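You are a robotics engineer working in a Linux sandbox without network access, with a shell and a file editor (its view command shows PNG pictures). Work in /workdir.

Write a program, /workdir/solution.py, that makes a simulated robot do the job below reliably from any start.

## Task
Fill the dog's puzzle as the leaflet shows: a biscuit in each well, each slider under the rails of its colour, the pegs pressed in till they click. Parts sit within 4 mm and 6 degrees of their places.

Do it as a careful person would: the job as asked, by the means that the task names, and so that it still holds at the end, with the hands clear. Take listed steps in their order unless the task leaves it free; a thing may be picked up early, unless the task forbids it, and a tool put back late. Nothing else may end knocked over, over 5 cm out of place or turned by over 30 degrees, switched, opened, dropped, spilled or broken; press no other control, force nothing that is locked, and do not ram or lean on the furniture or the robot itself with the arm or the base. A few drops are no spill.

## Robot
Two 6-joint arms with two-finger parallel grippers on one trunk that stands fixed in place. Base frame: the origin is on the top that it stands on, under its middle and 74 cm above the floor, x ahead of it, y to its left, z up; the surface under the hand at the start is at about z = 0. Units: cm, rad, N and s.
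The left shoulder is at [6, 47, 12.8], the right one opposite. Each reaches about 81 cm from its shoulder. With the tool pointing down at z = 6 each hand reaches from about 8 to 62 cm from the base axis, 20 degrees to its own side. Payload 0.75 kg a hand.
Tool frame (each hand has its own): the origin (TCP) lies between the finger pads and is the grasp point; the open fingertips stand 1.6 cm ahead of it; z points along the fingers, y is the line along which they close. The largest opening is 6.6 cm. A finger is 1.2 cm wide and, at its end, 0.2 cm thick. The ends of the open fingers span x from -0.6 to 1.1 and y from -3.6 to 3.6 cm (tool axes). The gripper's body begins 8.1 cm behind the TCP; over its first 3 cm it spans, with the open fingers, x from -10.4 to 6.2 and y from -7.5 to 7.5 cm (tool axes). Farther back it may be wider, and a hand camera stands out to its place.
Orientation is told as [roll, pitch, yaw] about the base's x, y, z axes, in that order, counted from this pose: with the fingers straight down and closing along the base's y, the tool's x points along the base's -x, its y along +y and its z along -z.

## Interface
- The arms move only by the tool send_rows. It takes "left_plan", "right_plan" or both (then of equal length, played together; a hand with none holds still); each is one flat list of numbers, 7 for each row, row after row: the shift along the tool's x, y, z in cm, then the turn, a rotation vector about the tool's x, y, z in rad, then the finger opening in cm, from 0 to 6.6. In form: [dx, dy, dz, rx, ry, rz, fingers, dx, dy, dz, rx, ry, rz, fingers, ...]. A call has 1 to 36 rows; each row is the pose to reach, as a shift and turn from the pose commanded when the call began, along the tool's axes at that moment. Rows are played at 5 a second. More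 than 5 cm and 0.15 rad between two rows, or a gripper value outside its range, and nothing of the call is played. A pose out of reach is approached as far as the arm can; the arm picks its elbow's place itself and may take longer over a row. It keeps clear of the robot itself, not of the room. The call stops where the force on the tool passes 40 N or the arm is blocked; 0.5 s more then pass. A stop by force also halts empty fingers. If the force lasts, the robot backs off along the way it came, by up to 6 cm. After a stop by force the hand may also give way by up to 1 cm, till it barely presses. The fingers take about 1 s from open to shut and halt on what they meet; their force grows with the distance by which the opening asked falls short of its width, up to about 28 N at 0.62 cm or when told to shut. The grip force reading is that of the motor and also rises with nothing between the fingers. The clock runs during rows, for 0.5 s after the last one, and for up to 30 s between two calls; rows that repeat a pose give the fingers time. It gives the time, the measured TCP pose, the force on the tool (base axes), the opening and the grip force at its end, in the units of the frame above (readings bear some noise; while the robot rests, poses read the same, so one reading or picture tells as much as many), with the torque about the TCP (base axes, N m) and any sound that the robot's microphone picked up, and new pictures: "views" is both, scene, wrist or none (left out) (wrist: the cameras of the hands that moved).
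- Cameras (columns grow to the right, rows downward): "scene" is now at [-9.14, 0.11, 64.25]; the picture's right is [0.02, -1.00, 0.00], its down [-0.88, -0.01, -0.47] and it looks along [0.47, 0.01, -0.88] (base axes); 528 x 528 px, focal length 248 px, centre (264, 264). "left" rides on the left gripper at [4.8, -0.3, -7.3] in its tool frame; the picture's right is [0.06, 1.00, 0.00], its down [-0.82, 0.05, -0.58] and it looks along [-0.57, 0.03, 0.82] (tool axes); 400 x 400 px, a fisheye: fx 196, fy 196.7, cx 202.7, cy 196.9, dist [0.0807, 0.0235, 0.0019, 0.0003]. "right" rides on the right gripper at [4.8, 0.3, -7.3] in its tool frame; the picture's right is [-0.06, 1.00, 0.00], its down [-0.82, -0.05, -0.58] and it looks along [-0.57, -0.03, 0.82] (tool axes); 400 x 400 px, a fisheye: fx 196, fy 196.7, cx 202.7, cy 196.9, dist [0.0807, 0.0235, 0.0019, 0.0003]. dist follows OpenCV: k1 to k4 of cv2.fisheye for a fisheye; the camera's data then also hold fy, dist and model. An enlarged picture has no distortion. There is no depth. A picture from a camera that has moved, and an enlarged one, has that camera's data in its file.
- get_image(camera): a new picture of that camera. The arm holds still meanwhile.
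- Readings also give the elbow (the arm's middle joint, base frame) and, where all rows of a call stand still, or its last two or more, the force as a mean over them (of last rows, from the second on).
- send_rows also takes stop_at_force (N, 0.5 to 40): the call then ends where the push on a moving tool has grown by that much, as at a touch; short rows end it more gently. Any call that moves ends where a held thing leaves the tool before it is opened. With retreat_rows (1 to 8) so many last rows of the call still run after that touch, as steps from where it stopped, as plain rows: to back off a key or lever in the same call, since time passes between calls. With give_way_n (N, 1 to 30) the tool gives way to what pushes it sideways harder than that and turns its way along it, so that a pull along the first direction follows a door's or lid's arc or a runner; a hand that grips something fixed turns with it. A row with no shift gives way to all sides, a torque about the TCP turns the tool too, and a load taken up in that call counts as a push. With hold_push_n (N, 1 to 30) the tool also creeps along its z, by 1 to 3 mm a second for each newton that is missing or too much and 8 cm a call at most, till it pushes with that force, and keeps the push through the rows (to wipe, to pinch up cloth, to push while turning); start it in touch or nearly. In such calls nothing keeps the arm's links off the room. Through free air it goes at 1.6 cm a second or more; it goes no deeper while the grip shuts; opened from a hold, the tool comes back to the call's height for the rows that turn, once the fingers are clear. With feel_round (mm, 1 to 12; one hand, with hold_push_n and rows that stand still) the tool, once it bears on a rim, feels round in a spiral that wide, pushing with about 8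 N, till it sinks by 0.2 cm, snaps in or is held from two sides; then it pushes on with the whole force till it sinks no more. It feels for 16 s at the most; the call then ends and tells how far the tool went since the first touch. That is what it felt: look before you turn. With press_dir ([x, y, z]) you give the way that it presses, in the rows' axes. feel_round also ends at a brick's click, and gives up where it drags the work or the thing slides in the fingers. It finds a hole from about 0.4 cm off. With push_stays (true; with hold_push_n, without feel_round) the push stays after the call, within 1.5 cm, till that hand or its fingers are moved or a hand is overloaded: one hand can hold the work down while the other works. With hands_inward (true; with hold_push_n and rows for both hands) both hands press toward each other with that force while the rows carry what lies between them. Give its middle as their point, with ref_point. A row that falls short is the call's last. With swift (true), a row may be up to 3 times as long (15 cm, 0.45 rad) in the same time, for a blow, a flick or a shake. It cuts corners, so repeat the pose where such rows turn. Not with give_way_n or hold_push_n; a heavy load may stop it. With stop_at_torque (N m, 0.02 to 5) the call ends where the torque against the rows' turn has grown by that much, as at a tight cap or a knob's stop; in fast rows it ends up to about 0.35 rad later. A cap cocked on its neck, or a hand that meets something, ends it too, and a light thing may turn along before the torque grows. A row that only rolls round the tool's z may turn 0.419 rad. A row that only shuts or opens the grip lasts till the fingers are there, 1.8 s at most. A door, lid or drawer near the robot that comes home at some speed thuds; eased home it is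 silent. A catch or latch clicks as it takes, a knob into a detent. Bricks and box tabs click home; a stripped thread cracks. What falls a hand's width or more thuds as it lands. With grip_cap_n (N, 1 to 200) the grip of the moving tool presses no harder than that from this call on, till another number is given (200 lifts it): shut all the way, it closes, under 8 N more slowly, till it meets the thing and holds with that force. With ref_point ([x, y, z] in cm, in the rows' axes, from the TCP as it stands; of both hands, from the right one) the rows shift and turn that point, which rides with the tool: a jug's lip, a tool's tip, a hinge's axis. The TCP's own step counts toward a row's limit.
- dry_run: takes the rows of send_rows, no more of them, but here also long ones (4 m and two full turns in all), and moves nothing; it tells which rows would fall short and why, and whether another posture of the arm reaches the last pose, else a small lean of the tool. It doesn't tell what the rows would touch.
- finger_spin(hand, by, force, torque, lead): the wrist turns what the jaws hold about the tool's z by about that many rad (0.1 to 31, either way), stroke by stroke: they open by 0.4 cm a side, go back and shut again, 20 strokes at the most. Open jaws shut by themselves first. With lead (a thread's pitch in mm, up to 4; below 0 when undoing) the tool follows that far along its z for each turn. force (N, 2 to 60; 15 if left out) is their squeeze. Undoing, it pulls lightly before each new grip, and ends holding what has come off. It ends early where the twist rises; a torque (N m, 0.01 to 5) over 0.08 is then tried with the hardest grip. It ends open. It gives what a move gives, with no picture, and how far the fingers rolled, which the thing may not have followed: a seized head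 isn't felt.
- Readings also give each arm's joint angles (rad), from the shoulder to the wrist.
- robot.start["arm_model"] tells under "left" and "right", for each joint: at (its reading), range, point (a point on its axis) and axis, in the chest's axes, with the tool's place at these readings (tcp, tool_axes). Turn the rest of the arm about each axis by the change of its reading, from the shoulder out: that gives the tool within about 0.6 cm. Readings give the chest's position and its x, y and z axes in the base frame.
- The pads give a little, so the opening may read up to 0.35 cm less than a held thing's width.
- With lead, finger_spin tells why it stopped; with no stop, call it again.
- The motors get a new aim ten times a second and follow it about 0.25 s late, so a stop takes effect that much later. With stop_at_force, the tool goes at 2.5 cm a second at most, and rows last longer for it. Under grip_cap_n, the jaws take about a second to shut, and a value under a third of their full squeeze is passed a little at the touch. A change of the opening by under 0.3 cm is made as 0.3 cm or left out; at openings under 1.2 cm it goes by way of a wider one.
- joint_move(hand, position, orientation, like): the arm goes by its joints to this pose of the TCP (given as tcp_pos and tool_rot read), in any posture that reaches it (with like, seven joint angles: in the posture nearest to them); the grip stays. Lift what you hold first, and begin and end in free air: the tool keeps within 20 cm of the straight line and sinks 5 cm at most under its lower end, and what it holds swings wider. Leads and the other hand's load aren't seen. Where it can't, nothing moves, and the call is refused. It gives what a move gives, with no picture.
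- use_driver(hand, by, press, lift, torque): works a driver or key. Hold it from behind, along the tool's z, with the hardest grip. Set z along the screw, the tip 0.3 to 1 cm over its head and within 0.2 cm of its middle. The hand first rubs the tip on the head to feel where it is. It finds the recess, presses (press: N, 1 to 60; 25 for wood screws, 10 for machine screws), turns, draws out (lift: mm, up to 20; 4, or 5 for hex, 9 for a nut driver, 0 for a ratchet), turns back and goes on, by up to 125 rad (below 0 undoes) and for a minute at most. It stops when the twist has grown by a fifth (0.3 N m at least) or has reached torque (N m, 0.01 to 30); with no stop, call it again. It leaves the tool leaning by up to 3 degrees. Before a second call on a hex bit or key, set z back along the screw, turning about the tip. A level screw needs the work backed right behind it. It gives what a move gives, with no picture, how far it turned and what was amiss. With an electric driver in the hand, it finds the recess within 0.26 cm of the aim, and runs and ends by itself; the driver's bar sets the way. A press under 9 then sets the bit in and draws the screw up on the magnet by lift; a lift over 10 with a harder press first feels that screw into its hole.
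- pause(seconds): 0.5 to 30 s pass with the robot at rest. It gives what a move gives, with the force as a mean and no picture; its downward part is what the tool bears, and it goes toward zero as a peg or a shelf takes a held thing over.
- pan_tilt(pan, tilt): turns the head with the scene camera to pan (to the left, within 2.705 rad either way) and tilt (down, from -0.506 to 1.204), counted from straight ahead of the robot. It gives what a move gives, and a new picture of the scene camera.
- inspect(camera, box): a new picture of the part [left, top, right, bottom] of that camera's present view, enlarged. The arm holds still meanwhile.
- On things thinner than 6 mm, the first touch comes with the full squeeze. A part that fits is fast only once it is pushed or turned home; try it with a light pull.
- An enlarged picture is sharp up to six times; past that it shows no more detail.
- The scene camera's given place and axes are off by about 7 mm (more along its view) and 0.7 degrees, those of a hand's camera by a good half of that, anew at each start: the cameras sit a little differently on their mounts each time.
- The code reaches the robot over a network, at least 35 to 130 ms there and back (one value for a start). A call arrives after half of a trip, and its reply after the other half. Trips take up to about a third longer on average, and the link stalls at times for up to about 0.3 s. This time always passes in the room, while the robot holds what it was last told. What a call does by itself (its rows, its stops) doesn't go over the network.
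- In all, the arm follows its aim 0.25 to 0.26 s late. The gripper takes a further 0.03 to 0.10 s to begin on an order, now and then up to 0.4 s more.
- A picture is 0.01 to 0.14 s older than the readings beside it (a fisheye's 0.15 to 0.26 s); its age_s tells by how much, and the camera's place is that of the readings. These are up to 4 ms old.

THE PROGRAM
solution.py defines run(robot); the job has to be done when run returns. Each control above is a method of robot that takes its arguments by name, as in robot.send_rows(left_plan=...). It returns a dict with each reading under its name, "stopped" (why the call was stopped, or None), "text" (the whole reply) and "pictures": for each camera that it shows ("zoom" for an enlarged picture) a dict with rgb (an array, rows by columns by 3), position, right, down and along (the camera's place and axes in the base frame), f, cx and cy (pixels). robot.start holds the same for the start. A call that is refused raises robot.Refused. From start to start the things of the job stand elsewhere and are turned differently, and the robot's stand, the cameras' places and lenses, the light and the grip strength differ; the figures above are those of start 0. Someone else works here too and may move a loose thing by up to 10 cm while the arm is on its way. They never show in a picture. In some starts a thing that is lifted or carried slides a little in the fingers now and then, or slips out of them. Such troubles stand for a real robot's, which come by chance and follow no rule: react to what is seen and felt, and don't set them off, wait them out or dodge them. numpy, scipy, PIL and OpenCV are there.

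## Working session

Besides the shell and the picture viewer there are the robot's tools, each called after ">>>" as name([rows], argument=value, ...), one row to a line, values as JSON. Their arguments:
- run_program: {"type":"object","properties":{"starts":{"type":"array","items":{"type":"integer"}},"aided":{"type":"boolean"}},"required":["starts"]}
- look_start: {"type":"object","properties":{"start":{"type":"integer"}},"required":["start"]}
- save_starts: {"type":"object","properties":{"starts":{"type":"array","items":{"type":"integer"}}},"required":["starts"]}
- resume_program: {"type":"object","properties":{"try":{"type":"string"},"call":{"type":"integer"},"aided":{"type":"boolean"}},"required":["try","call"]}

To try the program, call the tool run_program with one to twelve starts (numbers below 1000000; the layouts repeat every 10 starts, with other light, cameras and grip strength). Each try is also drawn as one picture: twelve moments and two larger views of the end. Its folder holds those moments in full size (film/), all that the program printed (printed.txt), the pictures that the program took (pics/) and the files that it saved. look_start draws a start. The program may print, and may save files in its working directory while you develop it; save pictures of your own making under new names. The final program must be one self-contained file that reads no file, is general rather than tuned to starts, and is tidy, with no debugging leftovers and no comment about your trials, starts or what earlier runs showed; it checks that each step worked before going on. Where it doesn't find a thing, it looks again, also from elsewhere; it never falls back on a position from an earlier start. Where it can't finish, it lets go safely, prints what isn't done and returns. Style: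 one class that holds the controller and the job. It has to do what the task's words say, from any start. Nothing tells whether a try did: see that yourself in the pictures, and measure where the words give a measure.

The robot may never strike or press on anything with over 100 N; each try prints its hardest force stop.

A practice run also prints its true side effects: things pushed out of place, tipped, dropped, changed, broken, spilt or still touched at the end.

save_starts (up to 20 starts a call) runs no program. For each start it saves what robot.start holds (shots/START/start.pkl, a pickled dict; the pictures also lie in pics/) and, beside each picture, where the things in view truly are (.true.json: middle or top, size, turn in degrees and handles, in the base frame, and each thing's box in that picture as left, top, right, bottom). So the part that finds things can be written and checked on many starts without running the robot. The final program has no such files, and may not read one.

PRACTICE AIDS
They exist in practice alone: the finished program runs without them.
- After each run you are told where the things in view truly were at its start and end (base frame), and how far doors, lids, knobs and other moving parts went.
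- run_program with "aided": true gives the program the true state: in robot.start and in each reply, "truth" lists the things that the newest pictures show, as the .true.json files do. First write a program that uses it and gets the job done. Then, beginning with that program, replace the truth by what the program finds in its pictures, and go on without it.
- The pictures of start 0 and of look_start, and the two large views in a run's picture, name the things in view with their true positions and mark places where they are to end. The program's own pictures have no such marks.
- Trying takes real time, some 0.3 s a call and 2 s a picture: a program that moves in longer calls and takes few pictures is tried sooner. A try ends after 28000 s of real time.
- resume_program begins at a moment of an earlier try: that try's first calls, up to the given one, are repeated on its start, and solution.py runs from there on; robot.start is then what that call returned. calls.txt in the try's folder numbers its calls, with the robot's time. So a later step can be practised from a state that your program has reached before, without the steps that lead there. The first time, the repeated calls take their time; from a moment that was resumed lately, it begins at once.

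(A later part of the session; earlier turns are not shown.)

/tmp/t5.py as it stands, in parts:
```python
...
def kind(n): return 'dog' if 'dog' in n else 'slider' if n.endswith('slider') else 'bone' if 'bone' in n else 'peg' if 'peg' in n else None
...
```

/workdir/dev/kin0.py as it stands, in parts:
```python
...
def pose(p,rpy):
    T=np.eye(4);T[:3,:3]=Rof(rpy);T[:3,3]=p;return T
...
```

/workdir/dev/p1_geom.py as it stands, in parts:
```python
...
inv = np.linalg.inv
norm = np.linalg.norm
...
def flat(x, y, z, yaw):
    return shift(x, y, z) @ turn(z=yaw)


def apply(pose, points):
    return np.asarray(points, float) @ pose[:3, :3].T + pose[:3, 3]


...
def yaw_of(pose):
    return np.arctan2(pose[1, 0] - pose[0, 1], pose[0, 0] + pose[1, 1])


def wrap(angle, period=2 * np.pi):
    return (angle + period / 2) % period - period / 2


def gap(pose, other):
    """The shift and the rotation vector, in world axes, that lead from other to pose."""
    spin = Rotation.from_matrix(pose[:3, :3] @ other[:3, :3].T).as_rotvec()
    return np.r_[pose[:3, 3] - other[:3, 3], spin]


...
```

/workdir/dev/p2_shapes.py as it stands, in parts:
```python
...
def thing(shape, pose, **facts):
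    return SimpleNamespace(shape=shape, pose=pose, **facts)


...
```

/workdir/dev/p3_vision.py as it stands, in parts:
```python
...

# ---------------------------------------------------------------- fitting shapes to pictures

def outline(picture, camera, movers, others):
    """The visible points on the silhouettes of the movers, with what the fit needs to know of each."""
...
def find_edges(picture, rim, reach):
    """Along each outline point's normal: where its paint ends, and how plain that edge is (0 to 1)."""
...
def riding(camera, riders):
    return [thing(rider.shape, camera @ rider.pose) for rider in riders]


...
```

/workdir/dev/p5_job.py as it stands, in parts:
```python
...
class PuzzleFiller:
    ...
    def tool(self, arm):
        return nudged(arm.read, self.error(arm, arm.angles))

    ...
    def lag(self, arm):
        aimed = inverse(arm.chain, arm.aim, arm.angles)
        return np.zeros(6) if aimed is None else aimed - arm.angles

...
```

```bash
cd /workdir; cat > dev/devrun.py <<'E'


import pickle, traceback, time, os
np.set_printoptions(precision=2, suppress=True, linewidth=220)
LOG = open('log.txt', 'w', buffering=1)
def say(*a): print(*a, file=LOG)
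class Spy:
    def __init__(s, robot): s.r = robot; s.start = robot.start; s.Refused = robot.Refused; s.n = 0; s.truth = robot.start.get('truth'); s.t = 0; s.calls = []; s.pics = 0
    def __getattr__(s, name):
        def call(**k):
            r = getattr(s.r, name)(**k); s.n += 1; s.t = r.get('t', s.t); s.pics += len(r.get('pictures') or {})
            if r.get('pictures') and r.get('truth'): s.truth = r['truth']
            extra = {a: b for a, b in r.items() if not a.startswith(('left', 'right', 'chest', 'head')) and a not in ('t', 'text', 'pictures', 'truth', 'taken') and b}
            if extra: say(f'  #{s.n} t={s.t} {name}', extra)
            s.calls.append((name, k, {a: b for a, b in r.items() if a not in ('pictures', 'truth')}))
            return r
        return call
class Dev(PuzzleFiller):
    k = 0
    def rel(s, pose):
        p = inv(s.board.pose) @ pose
        return f'{p[:3,3]} yaw {np.degrees(wrap(yaw_of(p)-np.pi/2,np.pi)):.1f} lean {np.degrees(p[:2,2]).round(1)}'
    def true_rel(s, kind, pose):
        T = s.robot.truth or []
        bd = [t for t in T if 'dog' in t['name']]
        if bd: s.tb = flat(*bd[0]['centre'][:2], 0, np.radians(bd[0]['yaw'] + 90))
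        c = [t for t in T if kind in t['name'] and 'board' not in t['name']]
        if not c or not hasattr(s, 'tb'): return ''
        want = apply(inv(s.board.pose), apply(pose, (0, 0, dict(biscuit=.65, slider=1.5, peg=2.6)[kind])))
        t = min(c, key=lambda t: norm(apply(inv(s.tb), t['centre']) - want)); p = apply(inv(s.tb), t['centre'])
        return f" | est-true {want-p} zspan {t['foot_top_z']} tyaw {np.degrees(wrap(np.radians(t['yaw'])-yaw_of(s.tb)-np.pi/2,np.pi)):.1f}"
    def photo(s, arm):
        s.raw = super().photo(arm); return s.raw
    def look(s, arm, target=None, **kw):
        before = s.tool(arm); t0 = time.process_time()
        state = pickle.dumps(dict(arm=arm, board=s.board, parts=s.parts, target=target, bays=s.bays))
        out = super().look(arm, target, **kw); s.k += 1
        picture, found, near, riders = s.last_look; g = gap(s.tool(arm), before)
        msg = f'look {s.k} #{s.robot.n} {arm.side} corr {g[:3]} {np.degrees(g[3:]).round(1)} all {found.share@found.expected/max(1,found.expected.sum()):.2f}/{found.expected.sum():.0f} tgt {out if out is None else round(float(out),2)}'
        if arm.load:
            w = s.tool(arm) @ arm.load.pose; msg += f' | load {arm.load.share:.2f} w={arm.width} in hand {arm.load.pose[:3,3]} at {s.rel(w)}' + s.true_rel(arm.load.kind, w)
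        elif target is not None and target is not s.board: msg += f' | {target.kind} at {s.rel(target.pose)}' + s.true_rel(target.kind, target.pose)
        say(msg)
        items = [thing(i.shape, p) for i, p in zip(near, found.poses)]
        if arm.load: items.append(thing(arm.load.shape, found.camera @ inv(arm.mount) @ arm.load.pose))
        rim = outline(picture, found.camera, items, riding(found.camera, riders[:1]))
        im = cv2.resize((255 * (picture['colours'].clip(0, 255) / 255.) ** .7).astype('uint8'), None, fx=1.5, fy=1.5, interpolation=cv2.INTER_CUBIC)
        if len(rim.pixel):
            e, pl = find_edges(picture, rim, 2.5)
            for (u, v), ok in zip(rim.pixel, pl > .25): cv2.circle(im, (int(((u + .5) * 1.5 - .5) * 16), int(((v + .5) * 1.5 - .5) * 16)), 10, (0, 255, 0) if ok else (255, 0, 255), -1, cv2.LINE_AA, 4)
        cv2.putText(im, str(s.k), (5, 20), 0, .7, (255, 255, 255), 2)
        cv2.imwrite(f'look{s.k:03d}.jpg', im[..., ::-1])
        with open(f'look{s.k:03d}.pkl', 'wb') as f: pickle.dump(dict(raw=s.raw, state=state, truth=s.robot.truth), f)
        return out
    def overview(s, *a):
        p = super().overview(*a); s.k += 1; cv2.imwrite(f'view{s.k:03d}.png', p['rgb'][..., ::-1])
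        with open(f'view{s.k:03d}.pkl', 'wb') as f: pickle.dump(dict(raw={a: b for a, b in p.items() if a not in ('maps', 'colours')}, state=pickle.dumps(dict(board=s.board, parts=s.parts, bays=s.bays, scene_camera=s.scene_camera)), truth=s.robot.truth), f)
        return p
    def survey(s, *a):
        super().survey(*a); say(f'survey {s.k} #{s.robot.n} board', s.board.pose[:2, 3], round(np.degrees(yaw_of(s.board.pose)), 1), ' | '.join(f"{p.kind[0]}{p.paint if p.paint<4 else ''} {getattr(p,'score',0):.2f} {apply(inv(s.board.pose),p.pose[:3,3]).round(1)}{'' if p.pose[2,2]>.9 else ' lying'}" for p in s.parts))
    def settle(s, arm, goal, tolerance):
        n = s.robot.n; m = super().settle(arm, goal, tolerance); say(f'  settle {s.robot.n-n} left {m[:3]} {np.degrees(m[3:]).round(1)}'); return m
    def move(s, arm, *goals, **kw):
        super().move(arm, *goals, **kw); m = gap(s.tool(arm), goals[-1])
        say(f'  move #{s.robot.n} {arm.side[0]} {"T" if kw.get("touching") else ""} to {apply(inv(s.board.pose), goals[-1][:3,3]) if s.board else ""} off {m[:3]} {np.degrees(m[3:]).round(1)} F {arm.force.round(0)} lag {(s.lag(arm)*1000).round(0)}')
    def grip(s, arm, *a):
        super().grip(arm, *a); say(f'  grip {a} -> {arm.width} {s.reply[arm.side+"_gripper_force"]}')
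    def press(s, arm, force, *a):
        out = super().press(arm, force, *a); say(f'  press {force} -> {s.rel(s.tool(arm) @ (arm.load.pose if arm.load else np.eye(4)))} F {arm.force.round(1)} w {arm.width} lag {(s.lag(arm)*1000).round(0)}'); return out
    def pick(s, arm, part, *a):
        say(f'== pick {part.kind} t={s.robot.t} #{s.robot.n}', np.round(a, 2)); return super().pick(arm, part, *a)
def run(robot):
    spy = Spy(robot); t0 = time.time()
    try: Dev(spy).run()
    except Exception: say(traceback.format_exc()); print(traceback.format_exc()[-300:])
    say('end', spy.n, 'calls', spy.pics, 'pictures', spy.t, 's; real', round(time.time() - t0), 'cpu', round(time.process_time()))
    pickle.dump(spy.calls, open('calls.pkl', 'wb'))
E
cat > dev/build.sh <<'E'
#!/bin/bash
cd /workdir
cat dev/p1_geom.py dev/p2_shapes.py dev/p3_vision.py dev/p4_arm.py dev/p5_job.py > solution.py
for f in "$@"; do cat dev/$f.py >> solution.py; done
python -m py_compile solution.py && wc -l solution.py
E
chmod +x dev/build.sh; dev/build.sh devrun; df -h /workdir | tail -1
```

```text
1076 solution.py
/dev/vda        252G  1.9G   80G   3% /
```

>>> run_program(starts=[0], aided=true)

```text
start 0: the program ran to its end; ended at 448 s after 339 calls; force stops 0; side effects: none; picture: runs/010_start0/film.png
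truly, at the start (base frame, cm): dog puzzle board middle [20.5, -0.9, 1.7], turned -84.0 degrees; bone biscuit middle [19.9, -19.9, 1.6], turned 1.0 degrees; red slider middle [20.0, 21.9, 2.4], turned -90.0 degrees; bone biscuit middle [19.6, -24.8, 1.6], turned -9.0 degrees; yellow slider middle [20.0, 31.5, 2.4], turned -90.0 degrees; bone biscuit middle [19.2, -29.7, 1.6], turned 1.0 degrees; blue slider middle [29.0, 21.9, 2.4], turned -90.0 degrees; bone biscuit middle [18.9, -34.6, 1.6], turned -9.0 degrees; green slider middle [29.0, 31.5, 2.4], turned -90.0 degrees; locking peg middle [27.4, -23.7, 3.5], turned -94.0 degrees; locking peg middle [26.9, -31.7, 3.5], turned -94.0 degrees; locking peg middle [33.9, -24.2, 3.5], turned -94.0 degrees; locking peg middle [33.4, -32.2, 3.5], turned -94.0 degrees; slider board middle [24.5, 26.7, 0.5], turned -90.0 degrees; leaflet middle [49.4, -38.9, 13.3], turned -89.0 degrees; biscuit board middle [26.2, -27.7, 1.1], turned -94.0 degrees
truly, at the end (base frame, cm): dog puzzle board middle [20.5, -0.9, 1.7], turned -84.0 degrees; red slider middle [24.2, 3.1, 3.9], turned -84.0 degrees; yellow slider middle [24.9, -4.1, 3.9], turned -84.0 degrees; blue slider middle [16.1, 2.2, 3.9], turned -84.0 degrees; green slider middle [17.0, -4.9, 3.9], turned -84.0 degrees; locking peg middle [23.7, 7.2, 3.3], turned -31.0 degrees; locking peg middle [25.4, -8.1, 3.3], turned -31.0 degrees; locking peg middle [15.7, 6.3, 3.3], turned -31.0 degrees; locking peg middle [17.4, -9.1, 3.3], turned -30.0 degrees; biscuit board middle [26.2, -27.7, 1.1], turned -94.0 degrees; slider board middle [24.5, 26.7, 0.5], turned -90.0 degrees; leaflet middle [49.4, -38.9, 13.3], turned -89.0 degrees
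```

```bash
cd /workdir/runs/010_start0; wc log.txt; tail -2 log.txt; sed -n 1,45p log.txt; grep -n "== pick" log.txt
```

```text
  351  8982 42560 log.txt
survey 79 #339 board [20.55 -0.98] 6.3 p 0.80 [-5.1  7.5  3. ] | p 0.76 [2.6 7.6 3. ] | p 0.74 [-5.  -7.3  3. ] | p 0.66 [ 2.7 -7.2  3. ] | s0 0.56 [3.2 3.6 3. ] | s1 0.54 [ 3.1 -3.6  3. ] | s2 0.56 [-4.8  3.6  3. ] | s3 0.55 [-4.8 -3.6  3. ]
end 339 calls 87 pictures 447.3 s; real 559 cpu 18
  move #1 l  to  off [-0.16 -0.04  0.43] [-0.3 -1.4  0. ] F [ 4. -1.  2.] lag [-4. -3.  2.  5.  4. -4.]
  move #3 r  to  off [-0.04  0.01  0.37] [ 0.6 -1.4 -0.2] F [2. 1. 2.] lag [-0. -6.  2. -5.  2.  3.]
survey 1 #7 board [20.56 -0.93] 6.3 b 0.53 [ -3.6 -23.7   0.9] | b 0.52 [ -2.7 -18.9   0.9] | b 0.51 [ -4.4 -28.5   0.9] | b 0.50 [ -5.3 -33.3   0.9] | p 0.78 [  3.  -31.4   0.9] | p 0.78 [  4.4 -23.5   0.9] | p 0.71 [  9.4 -32.5   0.9] | p 0.65 [ 10.8 -24.6   0.9] | s0 0.90 [ 2.1 22.7  0.9] | s1 0.84 [ 3.  32.2  0.9] | s2 0.84 [10.9 21.7  0.9] | s3 0.87 [11.9 31.2  0.9]
  grip (6.6,) -> 6.6 0.1
  move #10 r  to [  0. -14.  16.] off [-0.14 -0.06 -0.19] [-0.4  0.1 -0.1] F [-2. -3. -1.] lag [ -1.  -1. -16.   5.   0. -10.]
look 2 #11 right corr [ 0.12  0.22 -0.04] [-0.1 -2.2  1.3] all 0.82/377 tgt 0.84
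  move #12 r  to [ 0. -6. 10.] off [ 0.02 -0.09 -0.09] [-0.1  0.1  0.3] F [-2. -4.  0.] lag [  3.  -2. -16.   1.  -1.   1.]
look 3 #13 right corr [ 0.   -0.03  0.04] [-0.4 -0.1 -0.1] all 0.81/448 tgt 0.81
== pick biscuit t=17.7 #13 [0. 0.]
  move #14 r  to [ -2.41 -18.93   7.1 ] off [ 0.   -0.06  0.03] [-0.1  0.1  0. ] F [-0.  0.  3.] lag [ 1. -1.  1.  0. -4.  6.]
look 4 #15 right corr [-0.07  0.02 -0.02] [ 0.1  0.2 -0. ] all 0.79/265 tgt 0.9 | biscuit at [ -2.7  -18.95   0.81] yaw 84.8 lean [0. 0.] | est-true [-0.12 -0.12 -0.14] zspan [0.9, 2.2] tyaw 85.0
  move #16 r  to [ -2.35 -18.99   4.81] off [-0.01 -0.01  0.08] [0.  0.1 0.2] F [0. 1. 2.] lag [ 2.  1.  2. -5. -6.  4.]
look 5 #17 right corr [-0.01 -0.07  0.1 ] [0.3 0.2 0. ] all 0.61/233 tgt 0.51 | biscuit at [ -2.67 -19.03   0.9 ] yaw 85.0 lean [0. 0.] | est-true [-0.09 -0.19 -0.05] zspan [0.9, 2.2] tyaw 85.0
  settle 1 left [-0.05  0.03  0.05] [-0.1  0.1 -0.2]
  move #19 r  to [ -2.32 -19.06   3.1 ] off [ 0.01 -0.08  0.02] [-0.1  0.  -0.2] F [0. 0. 2.] lag [ 4.  2. -2. -3. -3.  5.]
  settle 0 left [-0.01  0.08 -0.02] [ 0.1 -0.   0.2]
  grip (0.0, 6) -> 1.12 10.0
  move #21 r T to [ -2.43 -19.11   4.55] off [ 0.04  0.   -0.44] [-0.7  0.3 -0.1] F [-0.  0. -3.] lag [  2. -29. -11.  -2.   3.   0.]
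  move #22 r  to [3.99 3.85 7.35] off [ 0.03 -0.09 -0.56] [-0.8  0.2 -0.1] F [ 0. -1.  1.] lag [  4. -11.   2.  -2.  -8.   1.]
look 6 #23 right corr [ 0.    0.06 -0.17] [ 0.   0.  -0.3] all 0.77/474 tgt 0.77 | load 0.70 w=1.12 in hand [ 0.21 -0.01  2.05] at [4.   3.62 4.58] yaw -0.4 lean [ 0.6 -0.1] | est-true [ 0.01  0.02 -0.07] zspan [4.7, 6.0] tyaw 0.0
  move #24 r  to [3.98 3.85 6.34] off [-0.1   0.06 -0.22] [ 0.1  0.1 -0.1] F [1. 2. 2.] lag [  2. -13.  -3.  -4.   1.  -2.]
  settle 2 left [-0.05 -0.14 -0.05] [-0.1  0.1 -0. ]
look 7 #27 right corr [-0.01 -0.01 -0.02] [ 0.  -0.1  0. ] all 0.77/471 tgt 0.77 | load 0.66 w=1.12 in hand [ 0.21 -0.01  2.04] at [4.05 3.75 4.34] yaw -0.1 lean [ 0.1 -0.5] | est-true [ 0.04  0.04 -0.11] zspan [4.4, 5.8] tyaw 0.0
  move #28 r  to [3.96 3.86 5.83] off [ 0.07  0.08 -0.08] [ 0.2 -0.1  0.2] F [-0. -1.  0.] lag [ 3. -7. -4. -3.  0.  2.]
  settle 2 left [-0.01 -0.03  0.15] [-0.1 -0.1  0.2]
  move #31 r  to [3.96 3.86 3.33] off [0.06 0.03 0.06] [ 0.1 -0.1 -0.1] F [0. 1. 2.] lag [ 0. -6. -3. -4. -0.  1.]
  grip (1.6099999999999999,) -> 1.63 0.0
  move #33 r  to [4.06 3.85 7.79] off [-0.08 -0.33 -1.92] [-2.2  0.8 -0.3] F [ 0.  0. -2.] lag [  0. -51.  -9.  -1.   2.  -2.]
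look 8 #34 right corr [ 0.   -0.01 -0.01] [ 0.1 -0.1  0.1] all 0.79/492 tgt 0.78
== pick biscuit t=46.1 #34 [0. 0.]
  move #35 r  to [ -3.16 -23.9    7.11] off [0.1  0.04 0.27] [ 0.3 -0.4  0.2] F [-1. -1.  1.] lag [ 0.  2. -0. -2. -4.  7.]
look 9 #36 right corr [ 0.02  0.05 -0.02] [-0.3  0.1  0.1] all 0.75/198 tgt 0.93 | biscuit at [ -3.56 -23.84   0.84] yaw 74.6 lean [0. 0.] | est-true [-0.16 -0.16 -0.11] zspan [0.9, 2.2] tyaw 75.0
  move #37 r  to [ -3.22 -23.93   4.84] off [0.12 0.08 0.08] [-0.1 -0.1  0.2] F [0. 2. 2.] lag [ 0. -3.  5.  3. -7.  8.]
look 10 #38 right corr [ 0.   -0.02 -0.03] [-0.2  0.  -0.1] all 0.61/190 tgt 0.73 | biscuit at [ -3.58 -23.86   0.85] yaw 74.8 lean [0. 0.] | est-true [-0.18 -0.19 -0.1 ] zspan [0.9, 2.2] tyaw 75.0
  settle 1 left [-0.02 -0.08 -0.11] [-0.1  0.   0.1]
  move #40 r  to [ -3.24 -23.96   3.05] off [-0.04 -0.02  0.01] [0.1 0.  0.2] F [-1.  1.  3.] lag [ 0.  0.  2. -1. -3.  3.]
  settle 0 left [ 0.04  0.02 -0.01] [-0.1 -0.  -0.2]
  grip (0.0, 6) -> 1.14 6.4
  move #42 r T to [ -3.32 -24.04   4.45] off [-0.   -0.03  0.11] [ 0.2 -0.2 -0. ] F [ 0.  0. -3.] lag [  2. -24. -11.  -1.   4.   5.]
  move #43 r  to [-4.   3.9  7.3] off [ 0.03 -0.11 -0.37] [-0.6 -0.1 -0.1] F [1. 1. 1.] lag [ 2. -8.  3.  2. -7. -3.]
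look 11 #44 right corr [-0.03  0.07 -0.  ] [ 0.2 -0.3  0. ] all 0.80/472 tgt 0.8 | load 0.62 w=1.14 in hand [ 0.26 -0.    2.05] at [-4.    3.58  4.88] yaw 0.1 lean [-0.3 -0.8] | est-true [-0.05  0.04 -0.07] zspan [5.0, 6.3] tyaw 0.0
  move #45 r  to [-4.01  3.92  6.34] off [-0.03 -0.12 -0.19] [-0.1 -0.  -0.3] F [-2. -6. -1.] lag [  1.  -5. -17.   2.   9.   1.]
  settle 0 left [0.03 0.12 0.19] [0.1 0.  0.3]
look 12 #46 right corr [-0.02 -0.   -0.  ] [0.1 0.  0. ] all 0.79/472 tgt 0.79 | load 0.64 w=1.14 in hand [ 0.25 -0.    2.08] at [-4.06  3.49  4.08] yaw -0.2 lean [-0.1 -0. ] | est-true [-0.1   0.05 -0.17] zspan [4.2, 5.6] tyaw 0.0
  move #47 r  to [-4.01  3.91  5.87] off [-0.    0.2   0.01] [0.5 0.1 0.2] F [-2. -2.  1.] lag [  0.  -6. -12.  -2.   2.   3.]
9:== pick biscuit t=17.7 #13 [0. 0.]
30:== pick biscuit t=46.1 #34 [0. 0.]
51:== pick biscuit t=74.7 #54 [0. 0.]
72:== pick biscuit t=100.8 #73 [0. 0.]
100:== pick slider t=147.2 #106 [-1.57  0.  ]
130:== pick slider t=177.2 #132 [-1.57  0.  ]
160:== pick slider t=206.4 #158 [-1.57  0.35]
190:== pick slider t=247.6 #192 [-1.57  0.26]
221:== pick peg t=288.7 #221 [0.6  0.17]
253:== pick peg t=327.4 #250 [0.6 0. ]
285:== pick peg t=365.4 #277 [0.6 0. ]
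317:== pick peg t=402.6 #304 [0.6 0. ]
```

View /workdir/runs/010_start0/film.png

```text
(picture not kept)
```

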